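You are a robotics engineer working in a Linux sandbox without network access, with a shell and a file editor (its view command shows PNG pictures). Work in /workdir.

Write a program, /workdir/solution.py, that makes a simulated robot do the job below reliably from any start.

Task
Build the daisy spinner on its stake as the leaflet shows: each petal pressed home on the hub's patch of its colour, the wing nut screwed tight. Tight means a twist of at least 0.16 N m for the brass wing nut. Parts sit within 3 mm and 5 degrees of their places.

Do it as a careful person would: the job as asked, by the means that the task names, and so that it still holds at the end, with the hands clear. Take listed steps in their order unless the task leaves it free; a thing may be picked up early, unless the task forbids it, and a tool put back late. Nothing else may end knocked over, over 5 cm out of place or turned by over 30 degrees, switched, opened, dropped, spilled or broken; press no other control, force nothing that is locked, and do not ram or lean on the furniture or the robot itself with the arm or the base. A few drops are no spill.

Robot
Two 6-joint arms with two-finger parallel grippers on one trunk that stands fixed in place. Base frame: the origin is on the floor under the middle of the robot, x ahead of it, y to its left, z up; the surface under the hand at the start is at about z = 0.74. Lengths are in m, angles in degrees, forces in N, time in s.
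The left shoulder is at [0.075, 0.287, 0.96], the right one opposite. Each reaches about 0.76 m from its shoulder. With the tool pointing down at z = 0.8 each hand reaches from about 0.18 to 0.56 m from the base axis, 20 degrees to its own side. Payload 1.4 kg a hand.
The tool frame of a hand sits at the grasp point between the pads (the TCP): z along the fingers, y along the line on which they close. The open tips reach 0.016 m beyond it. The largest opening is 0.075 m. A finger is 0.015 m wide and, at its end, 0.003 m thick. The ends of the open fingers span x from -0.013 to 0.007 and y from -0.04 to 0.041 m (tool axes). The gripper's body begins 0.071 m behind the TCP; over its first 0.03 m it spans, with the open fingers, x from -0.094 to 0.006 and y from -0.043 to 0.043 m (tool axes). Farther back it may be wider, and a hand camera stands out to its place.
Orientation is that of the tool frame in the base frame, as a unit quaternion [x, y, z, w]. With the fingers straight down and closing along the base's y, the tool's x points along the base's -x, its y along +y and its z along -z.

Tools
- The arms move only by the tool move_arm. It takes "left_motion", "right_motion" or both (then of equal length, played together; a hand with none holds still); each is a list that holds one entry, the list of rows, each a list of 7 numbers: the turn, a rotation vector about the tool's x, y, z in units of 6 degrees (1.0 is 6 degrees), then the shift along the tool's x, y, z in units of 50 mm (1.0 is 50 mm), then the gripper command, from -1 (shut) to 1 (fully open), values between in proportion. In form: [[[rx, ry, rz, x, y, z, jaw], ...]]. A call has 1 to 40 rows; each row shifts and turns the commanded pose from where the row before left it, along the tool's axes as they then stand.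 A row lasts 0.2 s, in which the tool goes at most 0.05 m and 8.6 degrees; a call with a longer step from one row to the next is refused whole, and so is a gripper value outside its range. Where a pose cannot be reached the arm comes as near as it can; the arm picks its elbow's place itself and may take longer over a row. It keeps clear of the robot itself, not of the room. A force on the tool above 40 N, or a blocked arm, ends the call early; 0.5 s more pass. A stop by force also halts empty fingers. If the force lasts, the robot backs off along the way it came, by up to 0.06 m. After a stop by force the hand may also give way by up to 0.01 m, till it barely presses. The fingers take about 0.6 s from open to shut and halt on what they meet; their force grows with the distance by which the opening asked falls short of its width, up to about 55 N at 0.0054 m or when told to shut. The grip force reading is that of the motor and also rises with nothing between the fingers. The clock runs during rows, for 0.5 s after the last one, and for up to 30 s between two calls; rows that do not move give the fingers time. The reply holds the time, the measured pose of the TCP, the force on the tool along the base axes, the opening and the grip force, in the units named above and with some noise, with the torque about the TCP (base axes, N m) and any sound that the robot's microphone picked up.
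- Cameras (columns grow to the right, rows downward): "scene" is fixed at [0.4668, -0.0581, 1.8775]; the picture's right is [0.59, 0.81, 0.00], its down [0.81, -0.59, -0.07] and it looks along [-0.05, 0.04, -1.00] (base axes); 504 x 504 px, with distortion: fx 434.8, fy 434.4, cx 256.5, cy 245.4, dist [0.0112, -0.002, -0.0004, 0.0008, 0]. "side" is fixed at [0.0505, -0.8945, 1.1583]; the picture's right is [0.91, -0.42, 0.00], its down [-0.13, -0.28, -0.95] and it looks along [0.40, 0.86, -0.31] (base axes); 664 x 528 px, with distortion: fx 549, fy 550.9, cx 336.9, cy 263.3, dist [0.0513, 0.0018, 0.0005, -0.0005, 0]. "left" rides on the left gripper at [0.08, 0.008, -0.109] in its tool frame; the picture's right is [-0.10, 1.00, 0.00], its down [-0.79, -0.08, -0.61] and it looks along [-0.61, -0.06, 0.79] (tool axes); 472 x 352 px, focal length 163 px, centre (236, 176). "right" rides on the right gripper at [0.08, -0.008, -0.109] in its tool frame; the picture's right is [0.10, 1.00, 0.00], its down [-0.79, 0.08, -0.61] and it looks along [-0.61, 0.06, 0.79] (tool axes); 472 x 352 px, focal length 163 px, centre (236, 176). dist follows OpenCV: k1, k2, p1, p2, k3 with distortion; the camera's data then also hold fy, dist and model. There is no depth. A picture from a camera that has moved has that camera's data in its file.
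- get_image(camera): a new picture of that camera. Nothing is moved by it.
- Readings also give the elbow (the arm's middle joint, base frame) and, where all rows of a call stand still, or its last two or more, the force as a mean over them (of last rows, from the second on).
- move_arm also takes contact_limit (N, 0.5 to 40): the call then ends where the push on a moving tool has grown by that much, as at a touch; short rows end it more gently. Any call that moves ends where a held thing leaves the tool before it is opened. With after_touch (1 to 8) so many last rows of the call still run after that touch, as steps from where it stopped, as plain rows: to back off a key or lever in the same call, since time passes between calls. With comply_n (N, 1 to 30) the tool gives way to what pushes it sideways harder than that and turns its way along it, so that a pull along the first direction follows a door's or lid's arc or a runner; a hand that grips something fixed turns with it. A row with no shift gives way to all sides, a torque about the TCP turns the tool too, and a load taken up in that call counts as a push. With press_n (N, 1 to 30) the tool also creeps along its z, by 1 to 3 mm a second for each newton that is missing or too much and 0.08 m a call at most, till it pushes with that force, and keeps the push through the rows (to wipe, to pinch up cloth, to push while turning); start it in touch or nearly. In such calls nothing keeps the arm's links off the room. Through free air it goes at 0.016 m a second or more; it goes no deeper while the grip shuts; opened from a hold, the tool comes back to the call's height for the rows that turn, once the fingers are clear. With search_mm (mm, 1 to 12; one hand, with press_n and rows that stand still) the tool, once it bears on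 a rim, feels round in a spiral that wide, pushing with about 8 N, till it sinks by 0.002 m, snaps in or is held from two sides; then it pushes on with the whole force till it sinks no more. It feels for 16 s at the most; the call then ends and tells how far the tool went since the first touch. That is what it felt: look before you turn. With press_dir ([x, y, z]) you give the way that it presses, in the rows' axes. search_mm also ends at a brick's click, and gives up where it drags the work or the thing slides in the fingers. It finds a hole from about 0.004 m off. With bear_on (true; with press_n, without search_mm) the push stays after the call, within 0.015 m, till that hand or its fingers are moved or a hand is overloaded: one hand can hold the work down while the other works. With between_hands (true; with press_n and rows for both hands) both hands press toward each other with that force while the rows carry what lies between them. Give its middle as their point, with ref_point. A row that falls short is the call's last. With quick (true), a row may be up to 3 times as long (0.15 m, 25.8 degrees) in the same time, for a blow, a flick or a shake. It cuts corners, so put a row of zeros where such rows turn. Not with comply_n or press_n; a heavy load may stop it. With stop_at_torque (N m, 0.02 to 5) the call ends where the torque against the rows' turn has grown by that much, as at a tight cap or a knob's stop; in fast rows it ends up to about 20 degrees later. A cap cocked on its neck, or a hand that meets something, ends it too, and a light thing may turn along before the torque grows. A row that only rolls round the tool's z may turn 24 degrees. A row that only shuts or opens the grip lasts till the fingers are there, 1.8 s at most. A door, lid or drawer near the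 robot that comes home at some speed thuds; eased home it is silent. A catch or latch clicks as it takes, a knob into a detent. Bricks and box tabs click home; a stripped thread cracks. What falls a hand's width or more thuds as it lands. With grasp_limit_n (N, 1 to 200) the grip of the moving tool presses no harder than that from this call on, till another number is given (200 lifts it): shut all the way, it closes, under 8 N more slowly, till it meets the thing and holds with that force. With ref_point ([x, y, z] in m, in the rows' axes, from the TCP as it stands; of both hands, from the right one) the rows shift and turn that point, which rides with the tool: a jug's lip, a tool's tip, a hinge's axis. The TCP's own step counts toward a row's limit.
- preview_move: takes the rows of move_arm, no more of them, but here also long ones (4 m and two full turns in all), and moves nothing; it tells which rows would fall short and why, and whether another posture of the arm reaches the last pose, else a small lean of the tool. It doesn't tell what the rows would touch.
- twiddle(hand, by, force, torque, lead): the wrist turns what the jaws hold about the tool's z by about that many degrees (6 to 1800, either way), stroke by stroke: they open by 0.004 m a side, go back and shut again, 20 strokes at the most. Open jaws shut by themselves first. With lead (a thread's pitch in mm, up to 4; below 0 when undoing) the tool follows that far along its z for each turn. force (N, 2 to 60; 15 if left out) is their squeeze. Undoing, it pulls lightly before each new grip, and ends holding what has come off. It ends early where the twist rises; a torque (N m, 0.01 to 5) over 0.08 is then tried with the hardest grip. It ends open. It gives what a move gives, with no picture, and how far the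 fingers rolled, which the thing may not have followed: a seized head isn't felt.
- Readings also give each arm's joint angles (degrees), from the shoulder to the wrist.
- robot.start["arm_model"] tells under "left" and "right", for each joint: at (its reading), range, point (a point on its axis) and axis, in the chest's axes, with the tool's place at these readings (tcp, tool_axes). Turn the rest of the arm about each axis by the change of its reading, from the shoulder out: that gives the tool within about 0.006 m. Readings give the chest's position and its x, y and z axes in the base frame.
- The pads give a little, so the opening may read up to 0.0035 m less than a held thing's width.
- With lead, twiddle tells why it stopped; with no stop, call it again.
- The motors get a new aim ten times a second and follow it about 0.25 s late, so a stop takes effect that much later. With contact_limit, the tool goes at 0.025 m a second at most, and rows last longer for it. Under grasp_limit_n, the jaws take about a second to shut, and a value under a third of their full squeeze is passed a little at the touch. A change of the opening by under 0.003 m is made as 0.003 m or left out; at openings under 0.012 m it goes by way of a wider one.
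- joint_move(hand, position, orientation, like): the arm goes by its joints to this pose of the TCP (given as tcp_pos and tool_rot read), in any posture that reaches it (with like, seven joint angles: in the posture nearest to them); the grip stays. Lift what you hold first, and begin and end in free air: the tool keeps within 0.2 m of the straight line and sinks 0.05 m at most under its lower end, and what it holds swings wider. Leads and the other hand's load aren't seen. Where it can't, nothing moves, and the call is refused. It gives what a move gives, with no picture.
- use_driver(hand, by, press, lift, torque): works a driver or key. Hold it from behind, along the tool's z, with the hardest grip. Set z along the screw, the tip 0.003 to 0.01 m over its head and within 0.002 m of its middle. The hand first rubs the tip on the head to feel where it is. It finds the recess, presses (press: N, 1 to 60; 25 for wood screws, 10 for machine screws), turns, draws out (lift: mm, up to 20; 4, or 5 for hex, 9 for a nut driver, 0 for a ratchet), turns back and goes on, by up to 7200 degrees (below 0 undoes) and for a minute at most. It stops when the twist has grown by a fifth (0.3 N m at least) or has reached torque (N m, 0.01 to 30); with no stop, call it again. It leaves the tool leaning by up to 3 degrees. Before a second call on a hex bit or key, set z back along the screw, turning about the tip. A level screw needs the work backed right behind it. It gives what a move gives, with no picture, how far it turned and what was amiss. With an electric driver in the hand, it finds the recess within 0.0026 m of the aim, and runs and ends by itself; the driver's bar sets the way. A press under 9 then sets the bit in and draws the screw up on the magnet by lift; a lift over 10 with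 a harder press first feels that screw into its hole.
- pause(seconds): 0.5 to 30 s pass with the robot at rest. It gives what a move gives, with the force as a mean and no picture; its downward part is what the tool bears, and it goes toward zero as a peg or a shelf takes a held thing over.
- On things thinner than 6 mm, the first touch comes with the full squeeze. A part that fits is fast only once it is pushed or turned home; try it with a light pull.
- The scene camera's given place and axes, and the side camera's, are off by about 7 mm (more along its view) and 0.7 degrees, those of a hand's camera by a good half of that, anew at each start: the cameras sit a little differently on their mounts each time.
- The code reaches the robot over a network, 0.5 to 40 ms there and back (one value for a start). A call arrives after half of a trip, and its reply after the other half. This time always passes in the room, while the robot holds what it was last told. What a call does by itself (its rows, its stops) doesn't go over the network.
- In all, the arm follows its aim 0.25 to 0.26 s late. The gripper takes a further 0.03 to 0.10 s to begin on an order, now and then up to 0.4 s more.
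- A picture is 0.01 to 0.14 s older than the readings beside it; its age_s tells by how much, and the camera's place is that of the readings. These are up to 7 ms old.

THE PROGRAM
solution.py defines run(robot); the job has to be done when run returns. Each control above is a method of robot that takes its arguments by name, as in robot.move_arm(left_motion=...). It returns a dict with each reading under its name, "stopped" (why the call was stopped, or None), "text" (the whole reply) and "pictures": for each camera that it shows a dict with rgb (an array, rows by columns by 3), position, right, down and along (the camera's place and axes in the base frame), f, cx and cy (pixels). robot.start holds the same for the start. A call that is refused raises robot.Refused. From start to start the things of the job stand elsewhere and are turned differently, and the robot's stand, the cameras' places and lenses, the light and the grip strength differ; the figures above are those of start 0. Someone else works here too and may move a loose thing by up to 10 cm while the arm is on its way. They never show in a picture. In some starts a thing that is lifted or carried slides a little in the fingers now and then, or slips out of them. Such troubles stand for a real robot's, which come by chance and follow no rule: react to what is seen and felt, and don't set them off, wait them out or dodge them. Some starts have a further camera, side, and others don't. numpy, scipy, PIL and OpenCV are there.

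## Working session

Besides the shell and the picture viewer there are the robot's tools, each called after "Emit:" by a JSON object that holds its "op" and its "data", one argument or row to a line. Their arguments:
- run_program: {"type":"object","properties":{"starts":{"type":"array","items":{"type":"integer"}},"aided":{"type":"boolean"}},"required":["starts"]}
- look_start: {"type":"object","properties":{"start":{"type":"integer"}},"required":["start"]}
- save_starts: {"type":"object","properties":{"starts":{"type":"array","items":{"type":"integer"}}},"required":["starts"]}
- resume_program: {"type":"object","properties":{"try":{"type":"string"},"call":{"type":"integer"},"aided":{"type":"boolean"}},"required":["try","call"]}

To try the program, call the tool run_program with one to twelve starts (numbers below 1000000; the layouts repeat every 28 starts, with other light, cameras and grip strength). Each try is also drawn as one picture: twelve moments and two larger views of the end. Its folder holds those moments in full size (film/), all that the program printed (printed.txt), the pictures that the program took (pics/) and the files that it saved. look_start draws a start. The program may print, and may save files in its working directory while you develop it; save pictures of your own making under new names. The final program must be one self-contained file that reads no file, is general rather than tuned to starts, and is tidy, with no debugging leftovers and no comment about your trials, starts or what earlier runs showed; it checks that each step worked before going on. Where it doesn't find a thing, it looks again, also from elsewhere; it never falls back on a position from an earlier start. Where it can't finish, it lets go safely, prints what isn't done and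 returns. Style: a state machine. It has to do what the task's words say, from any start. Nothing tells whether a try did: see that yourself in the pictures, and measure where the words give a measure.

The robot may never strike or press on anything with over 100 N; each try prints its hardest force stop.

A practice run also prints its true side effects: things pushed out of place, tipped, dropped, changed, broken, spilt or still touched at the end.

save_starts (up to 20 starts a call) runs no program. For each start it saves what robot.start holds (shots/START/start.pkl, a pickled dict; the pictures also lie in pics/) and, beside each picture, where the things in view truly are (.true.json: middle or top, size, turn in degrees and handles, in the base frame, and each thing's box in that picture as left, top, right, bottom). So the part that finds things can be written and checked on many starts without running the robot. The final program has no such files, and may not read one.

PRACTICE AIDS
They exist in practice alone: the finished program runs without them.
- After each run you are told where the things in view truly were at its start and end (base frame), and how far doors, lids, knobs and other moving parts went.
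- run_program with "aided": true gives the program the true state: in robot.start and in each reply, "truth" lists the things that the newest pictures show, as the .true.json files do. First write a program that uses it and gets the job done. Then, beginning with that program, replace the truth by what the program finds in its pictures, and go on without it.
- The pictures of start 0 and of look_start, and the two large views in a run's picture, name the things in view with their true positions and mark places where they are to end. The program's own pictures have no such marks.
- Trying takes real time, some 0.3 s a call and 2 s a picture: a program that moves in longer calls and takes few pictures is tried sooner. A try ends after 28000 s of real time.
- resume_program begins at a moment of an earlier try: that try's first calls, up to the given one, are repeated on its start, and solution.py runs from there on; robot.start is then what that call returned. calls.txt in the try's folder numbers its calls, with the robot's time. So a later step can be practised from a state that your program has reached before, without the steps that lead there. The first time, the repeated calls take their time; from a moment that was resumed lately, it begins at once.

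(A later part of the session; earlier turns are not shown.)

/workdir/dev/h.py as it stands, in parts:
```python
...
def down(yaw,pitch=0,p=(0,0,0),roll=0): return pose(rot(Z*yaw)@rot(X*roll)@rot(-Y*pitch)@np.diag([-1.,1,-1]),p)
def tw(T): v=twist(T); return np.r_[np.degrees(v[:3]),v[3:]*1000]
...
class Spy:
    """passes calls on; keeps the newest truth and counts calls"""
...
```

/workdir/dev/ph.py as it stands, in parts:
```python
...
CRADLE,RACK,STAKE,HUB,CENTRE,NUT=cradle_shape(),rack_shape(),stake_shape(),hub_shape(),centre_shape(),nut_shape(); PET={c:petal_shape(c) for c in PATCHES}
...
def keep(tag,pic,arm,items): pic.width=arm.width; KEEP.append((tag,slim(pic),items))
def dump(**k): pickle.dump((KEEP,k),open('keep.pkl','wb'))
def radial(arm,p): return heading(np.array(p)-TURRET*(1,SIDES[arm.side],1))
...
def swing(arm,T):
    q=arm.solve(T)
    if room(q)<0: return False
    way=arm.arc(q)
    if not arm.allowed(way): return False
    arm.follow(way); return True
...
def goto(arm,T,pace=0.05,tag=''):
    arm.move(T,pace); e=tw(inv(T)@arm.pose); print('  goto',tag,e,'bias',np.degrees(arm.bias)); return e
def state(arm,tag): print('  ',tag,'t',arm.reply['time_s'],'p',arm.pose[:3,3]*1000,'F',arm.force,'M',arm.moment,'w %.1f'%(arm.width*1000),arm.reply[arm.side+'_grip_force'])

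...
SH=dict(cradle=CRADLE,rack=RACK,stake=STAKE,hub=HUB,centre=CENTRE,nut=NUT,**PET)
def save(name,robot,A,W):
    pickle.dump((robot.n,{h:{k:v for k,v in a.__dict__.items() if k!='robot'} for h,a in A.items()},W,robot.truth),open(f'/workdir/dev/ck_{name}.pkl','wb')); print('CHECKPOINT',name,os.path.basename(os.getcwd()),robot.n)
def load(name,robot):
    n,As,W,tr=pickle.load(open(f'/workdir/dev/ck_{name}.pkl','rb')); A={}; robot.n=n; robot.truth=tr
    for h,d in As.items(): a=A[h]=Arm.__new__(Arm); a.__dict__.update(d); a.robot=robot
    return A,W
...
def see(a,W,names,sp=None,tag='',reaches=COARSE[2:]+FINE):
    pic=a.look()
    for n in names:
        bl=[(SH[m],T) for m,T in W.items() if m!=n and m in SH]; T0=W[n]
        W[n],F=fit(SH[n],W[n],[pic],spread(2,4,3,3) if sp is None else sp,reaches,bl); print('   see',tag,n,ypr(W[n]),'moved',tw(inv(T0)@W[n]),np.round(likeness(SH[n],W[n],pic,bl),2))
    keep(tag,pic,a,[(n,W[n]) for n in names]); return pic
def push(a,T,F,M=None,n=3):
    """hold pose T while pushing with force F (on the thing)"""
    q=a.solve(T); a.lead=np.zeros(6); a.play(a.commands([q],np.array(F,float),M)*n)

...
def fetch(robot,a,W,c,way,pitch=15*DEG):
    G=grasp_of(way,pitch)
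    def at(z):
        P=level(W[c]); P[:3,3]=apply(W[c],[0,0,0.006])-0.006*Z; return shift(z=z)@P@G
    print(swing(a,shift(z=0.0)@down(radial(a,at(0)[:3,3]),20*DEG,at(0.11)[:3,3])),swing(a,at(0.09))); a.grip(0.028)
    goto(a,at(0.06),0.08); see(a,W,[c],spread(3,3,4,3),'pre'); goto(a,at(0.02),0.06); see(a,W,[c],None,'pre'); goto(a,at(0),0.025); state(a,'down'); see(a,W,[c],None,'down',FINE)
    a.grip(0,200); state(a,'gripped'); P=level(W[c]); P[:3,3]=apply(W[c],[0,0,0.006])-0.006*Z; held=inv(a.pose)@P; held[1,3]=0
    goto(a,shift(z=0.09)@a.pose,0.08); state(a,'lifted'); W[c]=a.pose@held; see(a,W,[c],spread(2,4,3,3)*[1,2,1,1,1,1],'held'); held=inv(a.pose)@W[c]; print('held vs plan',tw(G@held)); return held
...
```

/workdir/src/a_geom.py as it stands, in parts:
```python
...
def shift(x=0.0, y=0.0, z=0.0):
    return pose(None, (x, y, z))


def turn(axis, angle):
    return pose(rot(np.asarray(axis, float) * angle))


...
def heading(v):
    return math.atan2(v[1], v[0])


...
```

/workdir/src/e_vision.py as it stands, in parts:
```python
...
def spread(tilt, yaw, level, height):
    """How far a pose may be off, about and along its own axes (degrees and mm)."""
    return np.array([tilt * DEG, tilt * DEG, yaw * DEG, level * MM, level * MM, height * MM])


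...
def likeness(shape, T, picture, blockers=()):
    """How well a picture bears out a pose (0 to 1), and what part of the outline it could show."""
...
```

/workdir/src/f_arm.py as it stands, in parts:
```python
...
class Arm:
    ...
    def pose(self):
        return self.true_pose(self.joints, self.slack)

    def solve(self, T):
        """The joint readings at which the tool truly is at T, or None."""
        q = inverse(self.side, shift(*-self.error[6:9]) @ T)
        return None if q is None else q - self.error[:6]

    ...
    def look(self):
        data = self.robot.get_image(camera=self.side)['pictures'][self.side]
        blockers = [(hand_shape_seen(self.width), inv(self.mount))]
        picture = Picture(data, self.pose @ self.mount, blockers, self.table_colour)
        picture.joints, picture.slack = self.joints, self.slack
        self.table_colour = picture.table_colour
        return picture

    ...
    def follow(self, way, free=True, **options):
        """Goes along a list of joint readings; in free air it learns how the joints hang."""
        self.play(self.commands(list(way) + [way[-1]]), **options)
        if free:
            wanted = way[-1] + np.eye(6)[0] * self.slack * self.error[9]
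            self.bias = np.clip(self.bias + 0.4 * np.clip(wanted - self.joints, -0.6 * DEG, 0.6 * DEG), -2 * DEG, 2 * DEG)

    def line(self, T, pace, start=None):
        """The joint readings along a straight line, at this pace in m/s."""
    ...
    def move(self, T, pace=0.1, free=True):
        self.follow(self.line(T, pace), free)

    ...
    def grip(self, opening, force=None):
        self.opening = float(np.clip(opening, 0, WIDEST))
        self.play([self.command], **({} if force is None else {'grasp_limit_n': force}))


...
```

```bash
cd /workdir && sed -n '/held vs/,$p' runs/014*/printed.txt
```

```text
held vs plan [-0.25  0.38 -0.12  0.53  0.1   1.38]
True
  goto  [ 0.08  0.   -0.09 -0.62 -1.43 -1.15] bias [ 0.11 -0.08 -0.41  0.26  0.03  0.07]
   see over orange [149.23  -0.2   -0.46 448.73  64.54 810.99] moved [-0.37 -0.15  0.23 -0.13 -0.21  0.08] [0.86 0.68]
   see over hub [-90.76   0.23   0.02 473.41  50.72 777.01] moved [-0.03  0.03  0.31  0.15 -0.52 -0.79] [0.79 0.63]
   rel [-0.25 -0.11 -0.01 -0.77  0.62 22.13]
  goto  [-0.   -0.05  0.32  0.35 -1.03  0.14] bias [ 0.18 -0.05 -0.49  0.32  0.01  0.01]
   see over orange [148.95  -0.21  -0.24 447.69  64.79 799.09] moved [ 0.05 -0.16  0.03 -0.06 -0.04 -0.06] [0.86 0.72]
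   see over hub [-90.97   0.13  -0.11 473.05  50.59 776.75] moved [-0.12 -0.09 -0.21  0.14 -0.35 -0.26] [0.82 0.53]
   rel [-0.18 -0.05 -0.08  0.01  0.86 10.46]
  goto  [ 0.04 -0.16 -0.15 -0.01  0.41  0.53] bias [ 0.14 -0.03 -0.58  0.46  0.03  0.04]
CHECKPOINT over_orange 014_start1 102
   z 0.007 t 133.3 p [445.7   67.62 816.35] F [ 0.3 -0.9  0.6] M [-0.01  0.03  0.03] w 13.3 53.9
   rel [-0.18  0.29  0.09 -0.98 -0.58  8.49]
   z 0.004 t 134.7 p [444.88  67.26 811.28] F [-1.2  0.1  1. ] M [ 0.    0.01 -0.02] w 13.3 53.8
   rel [ 0.   -0.05 -0.02 -0.36  0.23  3.4 ]
   z 0.001 t 135.8 p [444.95  67.16 808.76] F [ 0.3 -0.7  0.2] M [0.02 0.04 0.01] w 13.3 54.3
   rel [ 0.02 -0.14 -0.02 -0.45  0.28  0.87]
   z -0.002 t 136.9 p [444.88  67.04 807.57] F [ 0.2 -0.9  2.1] M [ 0.01 -0.01  0.02] w 13.3 53.9
   rel [ 0.04 -0.21 -0.03 -0.43  0.42 -0.33]
     seen [-0.65 -1.41 -0.69 -0.49  0.06  0.28] held [-0.15  0.17 -0.01 -0.06  0.01  0.14] [([0.407, 0.091, 0.795], 1), ([0.473, 0.051, 0.788], 2), ([0.355, 0.05, 0.787], 0)]
   F 8 t 138.2 p [444.67  67.61 806.43] F [ 0.39 -1.32  6.97] M [ 0.03 -0.11 -0.02] w 13.3 54.0
   rel [-0.07 -0.19  0.    0.03  0.01 -1.47] ["left joints allow a turn about the tool's z of: [120.0, -120.0]"]
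     seen [-0.85 -1.99 -0.64 -0.52  0.05  0.24] held [-0.1   0.08 -0.02 -0.06  0.01  0.04] [([0.407, 0.091, 0.794], 1), ([0.473, 0.051, 0.788], 2), ([0.355, 0.05, 0.788], 0)]
   F 14 t 139.4 p [444.36  67.66 805.27] F [ 0.33 -0.69 10.8 ] M [ 0.05 -0.15 -0.02] w 13.3 54.1
   rel [-0.02 -0.04  0.01  0.27  0.15 -2.61] ["left joints allow a turn about the tool's z of: [120.0, -120.0]"]
     seen [-0.97 -2.29 -0.48 -0.59  0.04  0.2 ] held [-0.19  0.04  0.01 -0.07 -0.03 -0.01] [([0.407, 0.091, 0.794], 1), ([0.473, 0.051, 0.788], 3), ([0.355, 0.05, 0.788], 0)]
   F 20 t 140.6 p [443.57  67.93 804.15] F [-1.13  0.19 13.28] M [-0.07 -0.22  0.02] w 13.3 53.8
   rel [ 0.03 -0.46 -0.17  1.23  0.36 -3.77] ["left joints allow a turn about the tool's z of: [120.0, -120.0]"]
     seen [-0.65 -2.54 -0.61 -0.5   0.04  0.37] held [ 0.02  0.06 -0.03 -0.03  0.02  0.05] [([0.407, 0.091, 0.794], 1), ([0.473, 0.051, 0.788], 3), ([0.355, 0.05, 0.788], 0)]
   F 26 t 141.8 p [441.71  69.16 801.5 ] F [-0.31 -0.43 20.63] M [-0.09 -0.26  0.  ] w 13.3 54.0
   rel [ 0.01 -0.73  0.05  3.54  0.23 -6.44] ["left joints allow a turn about the tool's z of: [120.0, -120.0]"]
     seen [-0.98 -2.11 -0.47 -0.41 -0.04  0.29] held [-0.47  0.74  0.05 -0.12 -0.12  0.01] [([0.407, 0.091, 0.793], 1), ([0.473, 0.05, 0.788], 3), ([0.355, 0.05, 0.788], 0)]
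   F 32 t 143.0 p [440.01  70.01 799.21] F [-1.26  0.2  24.47] M [-0.07 -0.29  0.02] w 13.3 53.8
   rel [ 0.06 -1.35 -0.11  5.63  0.41 -8.78] ["left joints allow a turn about the tool's z of: [120.0, -120.0]"]
     seen [-0.63 -0.03 -0.38 -0.51  0.09 -0.36] held [-0.2   3.41  0.09 -0.66 -0.07  0.09] [([0.406, 0.091, 0.79], 4), ([0.473, 0.05, 0.788], 4), ([0.355, 0.05, 0.788], 0)]
   F 38 t 144.3 p [438.16  71.41 793.82] F [-0.1  -0.2  28.11] M [-0.08 -0.3  -0.01] w 13.3 54.3
   rel [ -0.02  -2.05  -0.01   8.16   0.14 -14.21] ["left joints allow a turn about the tool's z of: [120.0, -120.0]"]
     seen [-0.3  -0.09 -0.42 -0.37  0.16 -0.2 ] held [ 0.08  3.56  0.05 -0.59 -0.01  0.23] [([0.406, 0.091, 0.79], 4), ([0.473, 0.05, 0.788], 4), ([0.355, 0.05, 0.788], 0)]
Traceback (most recent call last):
  File "solution.py", line 5, in run
    see(a,W,['hub']); petal(robot,a,W,'orange','blue',1); print(swing(a,down(-30*DEG,20*DEG,(0.42,0.08,0.9)))); save('p1',robot,A,W)
                      ~~~~~^^^^^^^^^^^^^^^^^^^^^^^^^^^^^
  File "<string>", line 93, in petal
  File "<string>", line 67, in push
  File "/workdir/src/f_arm.py", line 123, in play
    raise Setback(f"the {self.side} arm was stopped: {reply['stopped'] or 'out of reach'}")
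<run_path>.Setback: the left arm was stopped: stopped in row 3 (left hand): the arm was blocked; the commanded pose is now the measured one
```

```bash
cd /workdir && cat > solution.py <<'EOF'
exec(open('/workdir/dev/ph.py').read())
def run(robot):
    robot=Spy(robot); A,W=load('over_orange',robot); a=A['left']; held=W.pop('held'); c='orange'; O=turn(Z,PATCHES['blue']*DEG)@shift(0.0291,0,0.0118)
    seat=W['hub']@O
    def T_(): return [(robot.truth[n]['centre'],robot.truth[n]['tilt']) for n in (c+' petal','spinner hub','spinner stake')]
    def check(tag):
        V=a.pose@held; pic=a.look(); T,_=fit(SH[c],V,[pic],spread(3,3,3,3),(4,)+FINE); best=[]
        for H0 in (T@inv(O),W['hub']):
            H,_=fit(HUB,H0,[pic],spread(3,3,3,3),(4,)+FINE,[(SH[c],T)]); best.append((likeness(HUB,H,pic,[(SH[c],T)])[0],H))
        l,H=max(best,key=lambda x:x[0]); keep(tag,pic,a,[('hub',H),(c,T)]); print(tag,'F',a.force,'seen',tw(inv(H@O)@T),'%.2f'%l,'held',tw(inv(V)@T)[1].round(1),T_())
    try:
        a.move(seat@shift(z=0.0)@inv(held),0.01,free=False)
        for F in (3,8,13,18,23,28,33):
            push(a,seat@turn(Y,2.5*DEG)@shift(z=-0.001)@inv(held),-F*Z,n=4); check('press %d'%F)
            push(a,seat@inv(held),0*Z,n=2); a.move(seat@shift(z=0.005)@inv(held),0.015,free=False); check('   pull')
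            a.move(seat@inv(held),0.015,free=False)
        a.grip(0.024); goto(a,shift(z=0.03)@a.pose,0.04); W[c]=seat; see(a,W,[c,'hub'],None,'after'); print(tw(inv(W['hub']@O)@W[c]),T_())
    except Exception:
        import traceback; traceback.print_exc()
    dump()
EOF
```

```text
(no output)
```

Emit:
{"op": "resume_program", "data": {
  "try": "014_start1",
  "call": 102,
  "aided": true
}}

```text
start 1: the program ran to its end; ended at 172 s after 46 calls; force stops 0; side effects: none; picture: runs/015_start1/film.png
truly, at the start (base frame, m): spinner hub middle [0.305, 0.17, 0.752], turned -129.0 degrees; daisy centre middle [0.557, -0.079, 0.748], turned 40.0 degrees; red petal middle [0.498, -0.153, 0.749], turned -162.0 degrees; orange petal middle [0.428, 0.317, 0.771], turned 30.0 degrees; yellow petal middle [0.267, -0.277, 0.748], turned -82.0 degrees; green petal middle [0.224, 0.346, 0.748], turned 52.0 degrees; blue petal middle [0.381, -0.054, 0.748], turned 83.0 degrees; purple petal middle [0.427, 0.143, 0.748], turned -10.0 degrees; brass wing nut middle [0.28, -0.118, 0.748], turned -73.0 degrees; spinner stake middle [0.358, 0.05, 0.787], turned -90.0 degrees; right petal rack middle [0.427, -0.229, 0.754], turned -99.0 degrees; left petal rack middle [0.365, 0.309, 0.754], turned 90.0 degrees; daisy spinner leaflet middle [0.724, 0.12, 0.873], turned -93.0 degrees
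truly, at the end (base frame, m): spinner hub middle [0.471, 0.05, 0.788], turned -93.0 degrees; daisy centre middle [0.557, -0.079, 0.748], turned 40.0 degrees; red petal middle [0.498, -0.153, 0.749], turned -162.0 degrees; orange petal middle [0.406, 0.092, 0.788], turned 89.0 degrees; yellow petal middle [0.267, -0.277, 0.748], turned -82.0 degrees; green petal middle [0.224, 0.346, 0.748], turned 52.0 degrees; blue petal middle [0.381, -0.054, 0.748], turned 83.0 degrees; purple petal middle [0.427, 0.143, 0.748], turned -10.0 degrees; brass wing nut middle [0.28, -0.118, 0.748], turned -73.0 degrees; spinner stake middle [0.354, 0.05, 0.787], turned -90.0 degrees; left petal rack middle [0.364, 0.309, 0.754], turned 89.0 degrees; daisy spinner leaflet middle [0.724, 0.12, 0.873], turned -93.0 degrees; right petal rack middle [0.427, -0.229, 0.754], turned -99.0 degrees
), ([0.354, 0.05, 0.787], 0)]
press 8 F [ 0.66 -0.42  6.83] seen [-0.46 -0.4   0.13 -0.59 -0.08 -0.01] 0.76 held 0.1 [([0.407, 0.091, 0.792], 2), ([0.472, 0.05, 0.788], 3), ([0.355, 0.05, 0.788], 0)]
   pull F [-0.6 -0.5 -0.6] seen [-0.03 -0.2   0.18 -0.32 -0.37  2.18] 0.80 held 0.1 [([0.406, 0.092, 0.797], 1), ([0.472, 0.05, 0.788], 0), ([0.355, 0.05, 0.787], 0)]
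press 13 F [ 0.7  -0.65 10.18] seen [-0.32  0.08  0.23 -0.15 -0.41 -0.05] 0.79 held 0.3 [([0.406, 0.092, 0.791], 3), ([0.472, 0.05, 0.788], 3), ([0.355, 0.05, 0.788], 0)]
   pull F [-1.1  0.6 -0.4] seen [ 0.22  0.36  0.81 -0.76 -0.46  3.89] 0.82 held 0.6 [([0.406, 0.092, 0.798], 1), ([0.471, 0.05, 0.788], 0), ([0.354, 0.05, 0.787], 0)]
press 18 F [-0.12 -0.18 14.88] seen [-0.58  0.01  1.01 -0.14 -0.44 -0.01] 0.78 held 0.5 [([0.406, 0.092, 0.791], 3), ([0.472, 0.05, 0.788], 3), ([0.354, 0.05, 0.788], 0)]
   pull F [0.3 0.6 0.3] seen [-0.11 -0.13  1.09 -0.12  0.03  1.95] 0.78 held 0.5 [([0.406, 0.092, 0.797], 1), ([0.471, 0.05, 0.788], 0), ([0.354, 0.05, 0.787], 0)]
press 23 F [-0.06 -0.44 18.47] seen [-0.68 -0.02  1.32 -0.23 -0.18 -0.12] 0.77 held 0.7 [([0.406, 0.092, 0.791], 3), ([0.472, 0.05, 0.788], 3), ([0.354, 0.05, 0.788], 0)]
   pull F [ 0.5 -0.4 -1.5] seen [ 0.03  0.13  1.64 -0.39 -0.03  2.36] 0.78 held 0.6 [([0.406, 0.092, 0.797], 1), ([0.471, 0.05, 0.788], 0), ([0.354, 0.05, 0.787], 0)]
press 28 F [-0.24 -0.6  22.92] seen [-0.59 -0.11  0.98 -0.08 -0.05 -0.01] 0.77 held 1.0 [([0.406, 0.092, 0.79], 3), ([0.472, 0.05, 0.788], 3), ([0.354, 0.05, 0.788], 0)]
   pull F [ 0.8 -0.6 -0.8] seen [ 0.11  0.44  1.05 -0.18 -0.12  2.04] 0.79 held 1.0 [([0.406, 0.092, 0.796], 1), ([0.471, 0.05, 0.788], 0), ([0.354, 0.05, 0.787], 0)]
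press 33 F [ 0.1  -0.61 26.52] seen [-0.53 -0.23  0.63 -0.15 -0.19 -0.14] 0.75 held 1.4 [([0.405, 0.092, 0.79], 4), ([0.471, 0.05, 0.788], 4), ([0.354, 0.05, 0.788], 0)]
   pull F [ 1.3  0.  -0.8] seen [-0.12  0.74  0.99 -0.25 -0.11  0.59] 0.78 held 1.4 [([0.405, 0.092, 0.795], 1), ([0.471, 0.051, 0.788], 0), ([0.353, 0.05, 0.787], 0)]
  goto  [ 0.02  0.19  0.05  0.29 -0.02  0.35] bias [ 0.14 -0.09 -0.51  0.38  0.04  0.02]
   see after orange [148.65   6.32   0.34 448.12  65.24 789.27] moved [ 0.42  6.48 -0.39 -0.14  0.26  0.64] [0.88 0.82]
   see after hub [-92.71  -0.85   2.03 472.42  49.93 778.02] moved [ 2.13 -1.01 -1.73  0.67 -0.63  1.27] [0.75 0.69]
[ 0.52  4.14  1.35 -0.83  0.18  0.54] [([0.406, 0.092, 0.788], 9), ([0.471, 0.05, 0.788], 2), ([0.354, 0.05, 0.787], 0)]
```

```bash
cd /workdir && cat runs/015*/printed.txt
```

```text
press 3 F [ 1.42 -0.69  2.65] seen [-0.62 -0.14  0.78 -0.63 -0.16  0.  ] 0.78 held 0.1 [([0.407, 0.092, 0.792], 3), ([0.473, 0.05, 0.788], 3), ([0.355, 0.05, 0.787], 0)]
   pull F [ 0.1  0.8 -0.2] seen [-0.28  0.15  0.67 -0.53 -0.01  3.95] 0.79 held 0.4 [([0.406, 0.092, 0.799], 1), ([0.472, 0.051, 0.788], 0), ([0.354, 0.05, 0.787], 0)]
press 8 F [ 0.66 -0.42  6.83] seen [-0.46 -0.4   0.13 -0.59 -0.08 -0.01] 0.76 held 0.1 [([0.407, 0.091, 0.792], 2), ([0.472, 0.05, 0.788], 3), ([0.355, 0.05, 0.788], 0)]
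   pull F [-0.6 -0.5 -0.6] seen [-0.03 -0.2   0.18 -0.32 -0.37  2.18] 0.80 held 0.1 [([0.406, 0.092, 0.797], 1), ([0.472, 0.05, 0.788], 0), ([0.355, 0.05, 0.787], 0)]
press 13 F [ 0.7  -0.65 10.18] seen [-0.32  0.08  0.23 -0.15 -0.41 -0.05] 0.79 held 0.3 [([0.406, 0.092, 0.791], 3), ([0.472, 0.05, 0.788], 3), ([0.355, 0.05, 0.788], 0)]
   pull F [-1.1  0.6 -0.4] seen [ 0.22  0.36  0.81 -0.76 -0.46  3.89] 0.82 held 0.6 [([0.406, 0.092, 0.798], 1), ([0.471, 0.05, 0.788], 0), ([0.354, 0.05, 0.787], 0)]
press 18 F [-0.12 -0.18 14.88] seen [-0.58  0.01  1.01 -0.14 -0.44 -0.01] 0.78 held 0.5 [([0.406, 0.092, 0.791], 3), ([0.472, 0.05, 0.788], 3), ([0.354, 0.05, 0.788], 0)]
   pull F [0.3 0.6 0.3] seen [-0.11 -0.13  1.09 -0.12  0.03  1.95] 0.78 held 0.5 [([0.406, 0.092, 0.797], 1), ([0.471, 0.05, 0.788], 0), ([0.354, 0.05, 0.787], 0)]
press 23 F [-0.06 -0.44 18.47] seen [-0.68 -0.02  1.32 -0.23 -0.18 -0.12] 0.77 held 0.7 [([0.406, 0.092, 0.791], 3), ([0.472, 0.05, 0.788], 3), ([0.354, 0.05, 0.788], 0)]
   pull F [ 0.5 -0.4 -1.5] seen [ 0.03  0.13  1.64 -0.39 -0.03  2.36] 0.78 held 0.6 [([0.406, 0.092, 0.797], 1), ([0.471, 0.05, 0.788], 0), ([0.354, 0.05, 0.787], 0)]
press 28 F [-0.24 -0.6  22.92] seen [-0.59 -0.11  0.98 -0.08 -0.05 -0.01] 0.77 held 1.0 [([0.406, 0.092, 0.79], 3), ([0.472, 0.05, 0.788], 3), ([0.354, 0.05, 0.788], 0)]
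   pull F [ 0.8 -0.6 -0.8] seen [ 0.11  0.44  1.05 -0.18 -0.12  2.04] 0.79 held 1.0 [([0.406, 0.092, 0.796], 1), ([0.471, 0.05, 0.788], 0), ([0.354, 0.05, 0.787], 0)]
press 33 F [ 0.1  -0.61 26.52] seen [-0.53 -0.23  0.63 -0.15 -0.19 -0.14] 0.75 held 1.4 [([0.405, 0.092, 0.79], 4), ([0.471, 0.05, 0.788], 4), ([0.354, 0.05, 0.788], 0)]
   pull F [ 1.3  0.  -0.8] seen [-0.12  0.74  0.99 -0.25 -0.11  0.59] 0.78 held 1.4 [([0.405, 0.092, 0.795], 1), ([0.471, 0.051, 0.788], 0), ([0.353, 0.05, 0.787], 0)]
  goto  [ 0.02  0.19  0.05  0.29 -0.02  0.35] bias [ 0.14 -0.09 -0.51  0.38  0.04  0.02]
   see after orange [148.65   6.32   0.34 448.12  65.24 789.27] moved [ 0.42  6.48 -0.39 -0.14  0.26  0.64] [0.88 0.82]
   see after hub [-92.71  -0.85   2.03 472.42  49.93 778.02] moved [ 2.13 -1.01 -1.73  0.67 -0.63  1.27] [0.75 0.69]
[ 0.52  4.14  1.35 -0.83  0.18  0.54] [([0.406, 0.092, 0.788], 9), ([0.471, 0.05, 0.788], 2), ([0.354, 0.05, 0.787], 0)]
```

```bash
cd /workdir && cat >> dev/ph.py <<'EOF'
def turn_hub(a,W,by,lean=22*DEG,r=0.035):
    H=W['hub']; c=H[:3,3]; rad=radial(a,c); h=heading(H[:3,0]); s=np.sign(by)
    want=rad+math.pi-by/2-s*20*DEG; a0=h+30*DEG+60*DEG*round((want-h-30*DEG)/(60*DEG)); a1=a0+by+s*(30*DEG-0.0065/r)
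    def at(an,z): return pose(down(rad,lean)[:3,:3],c+[r*math.cos(an),r*math.sin(an),0.012+z])@shift(-0.0007,0,-TIP)
    a.opening=0; print(swing(a,at(a0,0.06))); goto(a,at(a0,0.02),0.06); goto(a,at(a0,0.004),0.03)
    n=int(abs(a1-a0)/(6*DEG))+1; a.follow([a.solve(at(a0+(a1-a0)*(i+1)/n,0.004)) for i in range(n)]); state(a,'turned')
    a.follow(a.line(at(a1-s*8*DEG,0.006),0.03)+a.line(at(a1-s*8*DEG,0.06),0.06,at(a1-s*8*DEG,0.006)))
    W['hub']=H@turn(Z,by); see(a,W,['hub'],spread(2,10,3,3),'turned',COARSE+FINE)
def tries(robot,a,W,c,patch,held,forces):
    O=turn(Z,PATCHES[patch]*DEG)@shift(0.0291,0,0.0118); seat=W['hub']@O
    def T_(): return [(robot.truth[n]['centre'],robot.truth[n]['tilt']) for n in (c+' petal','spinner hub','spinner stake')]
    def check(tag):
        V=a.pose@held; pic=a.look(); T,_=fit(SH[c],V,[pic],spread(3,3,3,3),(4,)+FINE); best=[]
        for H0 in (T@inv(O),W['hub']):
            H,_=fit(HUB,H0,[pic],spread(3,3,3,3),(4,)+FINE,[(SH[c],T)]); best.append((likeness(HUB,H,pic,[(SH[c],T)])[0],H))
        l,H=max(best,key=lambda x:x[0]); keep(tag,pic,a,[('hub',H),(c,T)]); print(tag,'F',a.force,'seen',tw(inv(H@O)@T),'%.2f'%l,'held',tw(inv(V)@T)[1].round(1),T_())
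    for z in (0.006,0.003,0): a.move(seat@shift(z=z)@inv(held),0.01,free=False); check('z%g'%z)
    for F in forces:
        push(a,seat@turn(Y,2.5*DEG)@shift(z=-0.001)@inv(held),-F*Z,n=4); check('press %d'%F)
        push(a,seat@inv(held),0*Z,n=2); a.move(seat@shift(z=0.005)@inv(held),0.015,free=False); check('   pull')
        a.move(seat@inv(held),0.015,free=False)
    a.grip(0.024); goto(a,shift(z=0.03)@a.pose,0.04); W[c]=seat; see(a,W,[c,'hub'],None,'after'); print(tw(inv(W['hub']@O)@W[c]),T_())
def hover(robot,a,W,c,patch,held):
    def seat(): return W['hub']@turn(Z,PATCHES[patch]*DEG)@shift(0.0291,0,0.0118)
    print(swing(a,shift(z=0.055)@seat()@inv(held))); goto(a,shift(z=0.02)@seat()@inv(held),0.05)
    for i in range(2):
        W[c]=a.pose@held; see(a,W,[c,'hub'],spread(1,2,2,1),'over',FINE); held=inv(a.pose)@W[c]; goto(a,seat()@shift(z=0.0105)@inv(held),0.02)
    return held
EOF
cat > solution.py <<'EOF'
exec(open('/workdir/dev/ph.py').read())
def run(robot):
    robot=Spy(robot); A,W=load('hub',robot); a=A['left']
    try:
        see(a,W,['hub']); turn_hub(a,W,-100*DEG); turn_hub(a,W,-100*DEG); save('turned',robot,A,W) if 0 else 0
        held=hover(robot,a,W,'orange','orange',fetch(robot,a,W,'orange',1)); save('over_orange',robot,A,dict(W,held=held))
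        tries(robot,a,W,'orange','orange',held,(3,8,13,18,23,28,33))
        print(swing(a,down(-30*DEG,20*DEG,(0.42,0.08,0.9)))); save('p1',robot,A,W)
    except Exception:
        import traceback; traceback.print_exc()
    dump()
EOF
```

```text
(no output)
```

Emit:
{"op": "resume_program", "data": {
  "try": "012_start1",
  "call": 80,
  "aided": true
}}

```text
start 1: the program ran to its end; ended at 198 s after 89 calls; force stops 0; side effects: none; picture: runs/016_start1/film.png
truly, at the start (base frame, m): spinner hub middle [0.305, 0.17, 0.752], turned -129.0 degrees; daisy centre middle [0.557, -0.079, 0.748], turned 40.0 degrees; red petal middle [0.498, -0.153, 0.749], turned -162.0 degrees; orange petal middle [0.428, 0.317, 0.771], turned 30.0 degrees; yellow petal middle [0.267, -0.277, 0.748], turned -82.0 degrees; green petal middle [0.224, 0.346, 0.748], turned 52.0 degrees; blue petal middle [0.381, -0.054, 0.748], turned 83.0 degrees; purple petal middle [0.427, 0.143, 0.748], turned -10.0 degrees; brass wing nut middle [0.28, -0.118, 0.748], turned -73.0 degrees; spinner stake middle [0.358, 0.05, 0.787], turned -90.0 degrees; right petal rack middle [0.427, -0.229, 0.754], turned -99.0 degrees; left petal rack middle [0.365, 0.309, 0.754], turned 90.0 degrees; daisy spinner leaflet middle [0.724, 0.12, 0.873], turned -93.0 degrees
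truly, at the end (base frame, m): spinner hub middle [0.471, 0.05, 0.788], turned 70.0 degrees; daisy centre middle [0.557, -0.079, 0.748], turned 40.0 degrees; red petal middle [0.498, -0.153, 0.749], turned -162.0 degrees; orange petal middle [0.421, 0.109, 0.792], turned 72.0 degrees; yellow petal middle [0.267, -0.277, 0.748], turned -82.0 degrees; green petal middle [0.224, 0.346, 0.748], turned 52.0 degrees; blue petal middle [0.381, -0.054, 0.748], turned 83.0 degrees; purple petal middle [0.427, 0.143, 0.748], turned -10.0 degrees; brass wing nut middle [0.28, -0.118, 0.748], turned -73.0 degrees; spinner stake middle [0.353, 0.05, 0.787], turned -90.0 degrees; left petal rack middle [0.364, 0.309, 0.754], turned 89.0 degrees; daisy spinner leaflet middle [0.724, 0.12, 0.873], turned -93.0 degrees; right petal rack middle [0.427, -0.229, 0.754], turned -99.0 degrees
press 8 F [ 0.77 -0.72  6.78] seen [-0.39 -0.1   2.22 -0.53 -0.12  0.18] 0.79 held 0.0 [([0.422, 0.109, 0.792], 3), ([0.473, 0.051, 0.788], 3), ([0.355, 0.051, 0.788], 0)]
   pull F [-0.2 -0.1 -0.3] seen [-0.42  0.15  2.13 -0.47 -0.13  0.26] 0.80 held 0.1 [([0.422, 0.11, 0.799], 1), ([0.472, 0.051, 0.792], 1), ([0.355, 0.051, 0.788], 0)]
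press 13 F [ 0.92 -0.74 11.21] seen [-0.51 -0.16  2.19 -0.54 -0.2   0.14] 0.79 held 0.3 [([0.422, 0.11, 0.791], 3), ([0.472, 0.051, 0.788], 3), ([0.355, 0.051, 0.788], 0)]
   pull F [-0.5  0.7 -0.5] seen [-0.44  0.08  2.04 -0.43 -0.2   0.23] 0.80 held 0.3 [([0.42, 0.109, 0.799], 1), ([0.47, 0.051, 0.792], 1), ([0.353, 0.05, 0.788], 0)]
press 18 F [ 0.5  -0.72 15.48] seen [-0.41 -0.41  2.22 -0.45 -0.17  0.26] 0.79 held 0.3 [([0.42, 0.11, 0.792], 3), ([0.471, 0.051, 0.788], 3), ([0.353, 0.051, 0.788], 2)]
   pull F [ 0.  -0.6 -1.3] seen [-0.52  0.09  2.16 -0.44 -0.19  0.25] 0.81 held 0.4 [([0.42, 0.11, 0.797], 1), ([0.47, 0.051, 0.79], 1), ([0.353, 0.05, 0.788], 0)]
press 23 F [ 0.23 -0.32 18.26] seen [-0.34 -0.42  2.27 -0.45 -0.12  0.21] 0.79 held 1.0 [([0.42, 0.11, 0.79], 4), ([0.471, 0.051, 0.788], 4), ([0.353, 0.051, 0.788], 1)]
   pull F [-0.2 -0.2 -0.8] seen [-0.38 -0.02  2.3  -0.51 -0.09  0.14] 0.80 held 0.9 [([0.42, 0.11, 0.796], 1), ([0.47, 0.051, 0.79], 1), ([0.353, 0.05, 0.788], 0)]
press 28 F [-0.62 -0.11 21.98] seen [-0.25 -0.48  2.24 -0.48 -0.13  0.16] 0.79 held 0.9 [([0.42, 0.11, 0.791], 4), ([0.471, 0.051, 0.788], 4), ([0.353, 0.051, 0.788], 1)]
   pull F [-0.4  0.1 -0.8] seen [-0.44 -0.05  2.23 -0.47 -0.14  0.17] 0.80 held 1.0 [([0.42, 0.11, 0.797], 1), ([0.47, 0.051, 0.791], 1), ([0.353, 0.051, 0.788], 0)]
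press 33 F [ 0.54 -0.16 27.21] seen [-0.16 -0.43  2.24 -0.43 -0.09  0.22] 0.79 held 1.1 [([0.419, 0.111, 0.791], 4), ([0.47, 0.052, 0.789], 4), ([0.353, 0.052, 0.788], 2)]
   pull F [ 0.3 -0.4 -0.5] seen [-0.34 -0.23  2.23 -0.43 -0.08  0.19] 0.80 held 1.2 [([0.419, 0.11, 0.796], 1), ([0.47, 0.051, 0.79], 1), ([0.352, 0.05, 0.788], 1)]
  goto  [ 0.05 -0.1  -0.03  0.93  0.42 -0.02] bias [-0.03 -0.03 -0.58  0.44  0.03  0.09]
   see after orange [131.9    1.51  -0.05 453.16  71.71 788.93] moved [-0.26  1.58 -0.68  0.16  0.78  0.03] [0.84 0.82]
   see after hub [ 69.67   0.93  -1.73 471.92  49.45 778.11] moved [-1.87  0.82 -2.89 -1.64  1.14  1.05] [0.8 0.7]
[-0.06 -0.45  2.21 -0.38  0.21  0.01] [([0.421, 0.109, 0.792], 2), ([0.471, 0.05, 0.788], 2), ([0.353, 0.05, 0.787], 0)]
True
CHECKPOINT p1 016_start1 169
```

```bash
cd /workdir && grep -v goto runs/016*/printed.txt
```

```text
   see  hub [-91.07   0.19   0.05 473.93  50.86 777.81] moved [ 0.13  0.06  0.13 -0.83 -0.68 -0.57] [0.77 0.99]
True
   turned t 119.5 p [450.26  83.33 807.62] F [-1.4  0.2 -0.3] M [-0.01 -0.02  0.01] w 0.0 22.5
   see turned hub [171.5    0.23   0.51 474.1   50.37 777.67] moved [ 0.71  0.22  2.57 -0.26  0.44 -0.14] [0.74 0.96]
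True
   turned t 130.3 p [473.    85.9  808.44] F [-1.4  0.  -0.6] M [ 0.01  0.01 -0.01] w 0.0 21.9
   see turned hub [ 72.46   0.35  -0.11 474.56  50.58 778.24] moved [ 0.2  -0.12  0.96  0.34 -0.37  0.57] [0.82 1.  ]
True True
   see pre orange [ 89.45   0.79  -0.19 426.31 266.63 763.36] moved [-0.19  0.79 -0.55 -1.37  1.69 -0.34] [0.91 0.82]
   see pre orange [ 89.47   0.42   0.06 426.32 267.41 764.2 ] moved [ 0.25 -0.38  0.02  0.77 -0.01  0.86] [0.81 0.84]
   down t 143.6 p [425.77 271.41 784.69] F [-0.1  0.1  1.5] M [ 0.    0.03 -0.01] w 28.1 0.0
   see down orange [ 89.45   0.29   0.43 426.02 267.39 763.86] moved [ 0.36 -0.13 -0.02 -0.02  0.3  -0.34] [0.78 0.85]
   gripped t 144.6 p [425.56 271.55 784.06] F [0.42 0.06 0.85] M [ 0.15  0.01 -0.02] w 13.3 54.3
   lifted t 146.6 p [425.13 271.47 874.21] F [-0.5 -0.1 -0.5] M [-0.03 -0.03  0.  ] w 13.3 54.3
   see held orange [ 89.49  -1.09  -0.55 424.91 267.83 852.32] moved [-0.75 -1.22 -0.1   0.53  0.11 -1.69] [0.78 0.7 ]
held vs plan [-0.78 -1.23 -0.13  0.87  0.1  -1.26]
True
   see over orange [132.82   1.32   0.01 454.61  72.04 811.72] moved [-0.2   1.16  0.32 -0.16 -0.34  1.68] [0.77 0.69]
   see over hub [ 72.67   0.26   0.03 473.28  50.31 776.96] moved [ 0.14 -0.09  0.21 -0.63  1.14 -1.28] [0.85 0.62]
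   see over orange [132.64   0.36   0.09 454.25  72.68 799.34] moved [-0.01  0.25 -0.02  0.11 -0.01  0.39] [0.83 0.69]
   see over hub [ 72.58   0.15   0.17 473.49  50.67 777.05] moved [ 0.14 -0.12 -0.09  0.4  -0.08  0.09] [0.87 0.5 ]
CHECKPOINT over_orange 016_start1 116
z0.006 F [-0.5  1.6  1.5] seen [ 0.47 -0.84  0.23  2.04  0.2   9.09] 0.87 held -0.0 [([0.42, 0.11, 0.804], 1), ([0.473, 0.051, 0.788], 1), ([0.355, 0.05, 0.787], 0)]
z0.003 F [-0.9 -0.5  4.4] seen [ 0.75 -1.37  0.24  1.89  0.23  9.  ] 0.85 held -0.1 [([0.42, 0.11, 0.804], 1), ([0.473, 0.051, 0.788], 1), ([0.355, 0.05, 0.788], 0)]
z0 F [-1.1  2.   4.9] seen [ 0.65 -2.6   0.71  1.44  0.16  9.23] 0.85 held 0.0 [([0.42, 0.11, 0.803], 1), ([0.473, 0.05, 0.788], 3), ([0.355, 0.05, 0.788], 0)]
press 3 F [-0.09  0.03  5.86] seen [ 0.4  -0.08  1.11  1.29  0.15  8.77] 0.85 held 0.1 [([0.42, 0.11, 0.801], 2), ([0.473, 0.05, 0.788], 3), ([0.355, 0.05, 0.788], 0)]
   pull F [-1.3  1.   1.1] seen [ 0.65  0.3   1.31  0.84 -0.38  8.94] 0.84 held 0.1 [([0.422, 0.11, 0.804], 1), ([0.473, 0.05, 0.788], 0), ([0.355, 0.05, 0.787], 0)]
   ! 129 heard: snap
press 8 F [ 0.77 -0.72  6.78] seen [-0.39 -0.1   2.22 -0.53 -0.12  0.18] 0.79 held 0.0 [([0.422, 0.109, 0.792], 3), ([0.473, 0.051, 0.788], 3), ([0.355, 0.051, 0.788], 0)]
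   pull F [-0.2 -0.1 -0.3] seen [-0.42  0.15  2.13 -0.47 -0.13  0.26] 0.80 held 0.1 [([0.422, 0.11, 0.799], 1), ([0.472, 0.051, 0.792], 1), ([0.355, 0.051, 0.788], 0)]
press 13 F [ 0.92 -0.74 11.21] seen [-0.51 -0.16  2.19 -0.54 -0.2   0.14] 0.79 held 0.3 [([0.422, 0.11, 0.791], 3), ([0.472, 0.051, 0.788], 3), ([0.355, 0.051, 0.788], 0)]
   pull F [-0.5  0.7 -0.5] seen [-0.44  0.08  2.04 -0.43 -0.2   0.23] 0.80 held 0.3 [([0.42, 0.109, 0.799], 1), ([0.47, 0.051, 0.792], 1), ([0.353, 0.05, 0.788], 0)]
press 18 F [ 0.5  -0.72 15.48] seen [-0.41 -0.41  2.22 -0.45 -0.17  0.26] 0.79 held 0.3 [([0.42, 0.11, 0.792], 3), ([0.471, 0.051, 0.788], 3), ([0.353, 0.051, 0.788], 2)]
   pull F [ 0.  -0.6 -1.3] seen [-0.52  0.09  2.16 -0.44 -0.19  0.25] 0.81 held 0.4 [([0.42, 0.11, 0.797], 1), ([0.47, 0.051, 0.79], 1), ([0.353, 0.05, 0.788], 0)]
press 23 F [ 0.23 -0.32 18.26] seen [-0.34 -0.42  2.27 -0.45 -0.12  0.21] 0.79 held 1.0 [([0.42, 0.11, 0.79], 4), ([0.471, 0.051, 0.788], 4), ([0.353, 0.051, 0.788], 1)]
   pull F [-0.2 -0.2 -0.8] seen [-0.38 -0.02  2.3  -0.51 -0.09  0.14] 0.80 held 0.9 [([0.42, 0.11, 0.796], 1), ([0.47, 0.051, 0.79], 1), ([0.353, 0.05, 0.788], 0)]
press 28 F [-0.62 -0.11 21.98] seen [-0.25 -0.48  2.24 -0.48 -0.13  0.16] 0.79 held 0.9 [([0.42, 0.11, 0.791], 4), ([0.471, 0.051, 0.788], 4), ([0.353, 0.051, 0.788], 1)]
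   pull F [-0.4  0.1 -0.8] seen [-0.44 -0.05  2.23 -0.47 -0.14  0.17] 0.80 held 1.0 [([0.42, 0.11, 0.797], 1), ([0.47, 0.051, 0.791], 1), ([0.353, 0.051, 0.788], 0)]
press 33 F [ 0.54 -0.16 27.21] seen [-0.16 -0.43  2.24 -0.43 -0.09  0.22] 0.79 held 1.1 [([0.419, 0.111, 0.791], 4), ([0.47, 0.052, 0.789], 4), ([0.353, 0.052, 0.788], 2)]
   pull F [ 0.3 -0.4 -0.5] seen [-0.34 -0.23  2.23 -0.43 -0.08  0.19] 0.80 held 1.2 [([0.419, 0.11, 0.796], 1), ([0.47, 0.051, 0.79], 1), ([0.352, 0.05, 0.788], 1)]
   see after orange [131.9    1.51  -0.05 453.16  71.71 788.93] moved [-0.26  1.58 -0.68  0.16  0.78  0.03] [0.84 0.82]
   see after hub [ 69.67   0.93  -1.73 471.92  49.45 778.11] moved [-1.87  0.82 -2.89 -1.64  1.14  1.05] [0.8 0.7]
[-0.06 -0.45  2.21 -0.38  0.21  0.01] [([0.421, 0.109, 0.792], 2), ([0.471, 0.05, 0.788], 2), ([0.353, 0.05, 0.787], 0)]
True
CHECKPOINT p1 016_start1 169
```

```bash
cd /workdir
cat >> dev/ph.py <<'EOF'
def rest(a):
    k=SIDES[a.side]; swing(a,down(-k*20*DEG,15*DEG,(0.36,k*0.2,0.95))); swing(a,down(k*60*DEG,0,(0.2,k*0.55,0.97)))
def ready(a):
    k=SIDES[a.side]; swing(a,down(-k*20*DEG,15*DEG,(0.36,k*0.2,0.95)))
def tip(yaw,pitch,p): return down(yaw,pitch,p)@shift(-0.0007,0,-TIP)
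def fine(a,T,pace=0.02,n=3,tol=0.5):
    for i in range(n):
        a.move(T,pace); e=tw(inv(T)@a.pose)
        if np.linalg.norm(e[3:])<tol: break
    print('  fine',i,e)
EOF
cat > solution.py <<'EOF'
exec(open('/workdir/dev/ph.py').read())
def run(robot):
    robot=Spy(robot); A,W=load('p1',robot); L,R=A['left'],A['right']; tr=dict(robot.truth)
    try:
        rest(L); a=R; ready(a); t=tr['daisy centre']; W['centre']=pose(None,(t['centre'][0],t['centre'][1],TABLE)); yaw=radial(a,W['centre'][:3,3]); P=25*DEG; a.opening=0.07
        print(swing(a,tip(yaw,P,W['centre'][:3,3]+0.08*Z)))
        for z in (0.05,0.02): goto(a,tip(yaw,P,W['centre'][:3,3]+z*Z),0.06); see(a,W,['centre'],spread(1,0.01,4,2),'pre')
        goto(a,tip(yaw,P,W['centre'][:3,3]+0.004*Z),0.02); state(a,'down'); a.grip(0,30); state(a,'gripped'); held=inv(a.pose)@W['centre']; held[1,3]=0
        goto(a,shift(z=0.11)@a.pose,0.08); W['centre']=a.pose@held; see(a,W,['centre'],spread(3,0.01,3,3),'held'); held=inv(a.pose)@W['centre']
        c=W['hub'][:3,3].copy(); c[2]=TABLE; dy=radial(a,c)-yaw
        def over(z): return pose(rot(Z*dy),c+z*Z)@inv(held)
        print(swing(a,over(0.115))); goto(a,over(0.095),0.03); W['centre']=a.pose@held; see(a,W,['centre','hub'],spread(1,1,2,1),'over'); held=inv(a.pose)@W['centre']; c[:2]=W['hub'][:2,3]; fine(a,over(0.092))
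        for z in (0.085,0.075,0.063):
            a.move(over(z),0.02,free=False); state(a,'down %.3f'%z); print('      rel',tw(inv(over(0))@a.pose))
        W['centre']=a.pose@held; see(a,W,['centre'],spread(2,0.01,3,3),'on'); a.grip(0.068); goto(a,shift(z=0.05)@a.pose,0.05); see(a,W,['centre','hub'],spread(2,1,2,2),'released'); rest(a)
        print(robot.truth['daisy centre'],robot.truth['spinner hub']); a=L; ready(a); save('centre',robot,A,W)
        t=tr['brass wing nut']; p=np.array(t['centre']); a.opening=0.058; print(swing(a,tip(radial(a,p),20*DEG,p+0.06*Z))); pic=a.look(); res=[]
        for s in (1,-1):
            T=pose(rot(Z*t['yaw']*DEG)@rot(X*s*90*DEG),p)@shift(z=-0.0125); T,_=fit(NUT,T,[pic],spread(4,10,3,3),COARSE[1:]+FINE); res.append((likeness(NUT,T,pic)[0],T))
        print([r[0] for r in res]); W['nut']=max(res,key=lambda r:r[0])[1]; see(a,W,['nut'],spread(4,10,3,3),'nut'); print(W['nut'],np.degrees(radial(a,p)),np.degrees(radial(R,p)))
    except Exception:
        import traceback; traceback.print_exc()
    dump()
EOF
```

```text
(no output)
```

Emit:
{"op": "resume_program", "data": {
  "try": "016_start1",
  "call": 169,
  "aided": true
}}

```text
start 1: the program ran to its end; ended at 248 s after 40 calls; force stops 0; side effects: none; picture: runs/017_start1/film.png
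truly, at the start (base frame, m): spinner hub middle [0.305, 0.17, 0.752], turned -129.0 degrees; daisy centre middle [0.557, -0.079, 0.748], turned 40.0 degrees; red petal middle [0.498, -0.153, 0.749], turned -162.0 degrees; orange petal middle [0.428, 0.317, 0.771], turned 30.0 degrees; yellow petal middle [0.267, -0.277, 0.748], turned -82.0 degrees; green petal middle [0.224, 0.346, 0.748], turned 52.0 degrees; blue petal middle [0.381, -0.054, 0.748], turned 83.0 degrees; purple petal middle [0.427, 0.143, 0.748], turned -10.0 degrees; brass wing nut middle [0.28, -0.118, 0.748], turned -73.0 degrees; spinner stake middle [0.358, 0.05, 0.787], turned -90.0 degrees; right petal rack middle [0.427, -0.229, 0.754], turned -99.0 degrees; left petal rack middle [0.365, 0.309, 0.754], turned 90.0 degrees; daisy spinner leaflet middle [0.724, 0.12, 0.873], turned -93.0 degrees
truly, at the end (base frame, m): spinner hub middle [0.471, 0.05, 0.788], turned 70.0 degrees; daisy centre middle [0.471, 0.05, 0.808], turned 55.0 degrees; red petal middle [0.498, -0.153, 0.749], turned -162.0 degrees; orange petal middle [0.421, 0.109, 0.792], turned 72.0 degrees; yellow petal middle [0.267, -0.277, 0.748], turned -82.0 degrees; green petal middle [0.224, 0.346, 0.748], turned 52.0 degrees; blue petal middle [0.381, -0.054, 0.748], turned 83.0 degrees; purple petal middle [0.427, 0.143, 0.748], turned -10.0 degrees; brass wing nut middle [0.28, -0.118, 0.748], turned -73.0 degrees; right petal rack middle [0.427, -0.229, 0.754], turned -99.0 degrees; spinner stake middle [0.353, 0.05, 0.787], turned -90.0 degrees; left petal rack middle [0.364, 0.309, 0.754], turned 89.0 degrees
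re centre [ -0.    -0.61   0.41 558.09 -80.45 739.82] moved [ 0.11 -0.43 -0.    0.24 -0.73  0.24] [0.95 1.  ]
  goto  [ 0.15  0.08  0.    0.87 -1.2  -0.26] bias [ 0.06  0.11  0.14 -0.38  0.02  0.11]
   down t 216.0 p [552.16 -84.4  758.48] F [-2.  -0.9  3.5] M [0.09 0.04 0.04] w 69.8 0.1
   gripped t 217.5 p [553.06 -84.03 758.28] F [-1.61 -0.4   1.57] M [-0.06 -0.05  0.01] w 53.3 25.9
  goto  [-0.07  0.47  0.07  2.99 -0.71  5.08] bias [ 0.11 -0.13  0.1  -0.29 -0.02  0.12]
   see held centre [ -0.03   0.35   0.33 557.95 -82.56 843.67] moved [ 0.03  0.49  0.   -0.29 -0.02 -0.23] [0.86 0.8 ]
True
  goto  [ 0.16 -0.4  -0.32 -2.51  0.36 -0.97] bias [ 0.06 -0.33  0.17 -0.27  0.01  0.14]
   see over centre [ 16.57  -0.93   0.03 473.3   51.02 837.14] moved [ 0.12 -0.45  0.    0.06  0.02  0.17] [0.81 0.8 ]
   see over hub [ 70.01   0.66  -1.84 472.46  49.24 777.36] moved [-0.12 -0.28  0.33  0.01 -0.56 -0.77] [0.83 0.76]
  fine 2 [ 0.13 -0.37 -0.02 -1.74 -0.55 -0.09]
   down 0.085 t 227.3 p [468.4   45.22 843.85] F [ 0.2 -0.9 -0.4] M [-0.04 -0.02  0.01] w 53.3 25.3
      rel [  0.01  -0.15   0.18 -35.08  -1.11 -77.69]
   down 0.075 t 228.7 p [467.91  45.84 834.54] F [0.7 0.  0.5] M [-0.02  0.04  0.  ] w 53.3 25.1
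      rel [ -0.22  -0.06  -0.1  -31.25  -0.26 -69.21]
   down 0.063 t 230.2 p [468.25  45.72 822.74] F [0.9 0.7 0.3] M [0.03 0.   0.01] w 53.3 25.7
      rel [ -0.04  -0.04   0.21 -26.56  -0.48 -58.38]
   see on centre [ 16.16   0.15   0.05 472.14  48.9  804.55] moved [-0.08  0.14 -0.   -0.51 -0.28  0.41] [0.75 0.77]
  goto  [-0.02  0.19  0.28  1.52  0.28  3.17] bias [ 0.02 -0.31  0.07 -0.06  0.06  0.05]
   see released centre [ 16.23  -0.46  -1.58 472.11  48.94 802.46] moved [-1.63 -0.62  0.06 -0.01  0.04 -2.09] [0.91 1.  ]
   see released hub [ 70.14   0.7   -1.66 472.49  49.55 777.83] moved [0.18 0.04 0.13 0.29 0.06 0.48] [0.88 0.4 ]
{'name': 'daisy centre', 'centre': [0.471, 0.05, 0.808], 'size': [0.056, 0.056, 0.016], 'yaw': 55.0, 'tilt': 2, 'foot_top_z': [0.799, 0.817]} {'name': 'spinner hub', 'centre': [0.471, 0.05, 0.788], 'size': [0.088, 0.088, 0.024], 'yaw': 70.0, 'tilt': 2, 'foot_top_z': [0.774, 0.803]}
CHECKPOINT centre 017_start1 205
True
[0.8104897187798541, 0.37222711961842436]
   see nut nut [ -72.96    0.6    89.74  290.96 -113.49  751.34] moved [-0.01  0.11 -0.51 -0.67  0.84  0.1 ] [0.84 1.  ]
[[ 0.29  0.01 -0.96  0.29]
 [-0.96 -0.01 -0.29 -0.11]
 [-0.01  1.    0.    0.75]
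 [ 0.    0.    0.    1.  ]] -62.24145939893998 39.600026576674935
```

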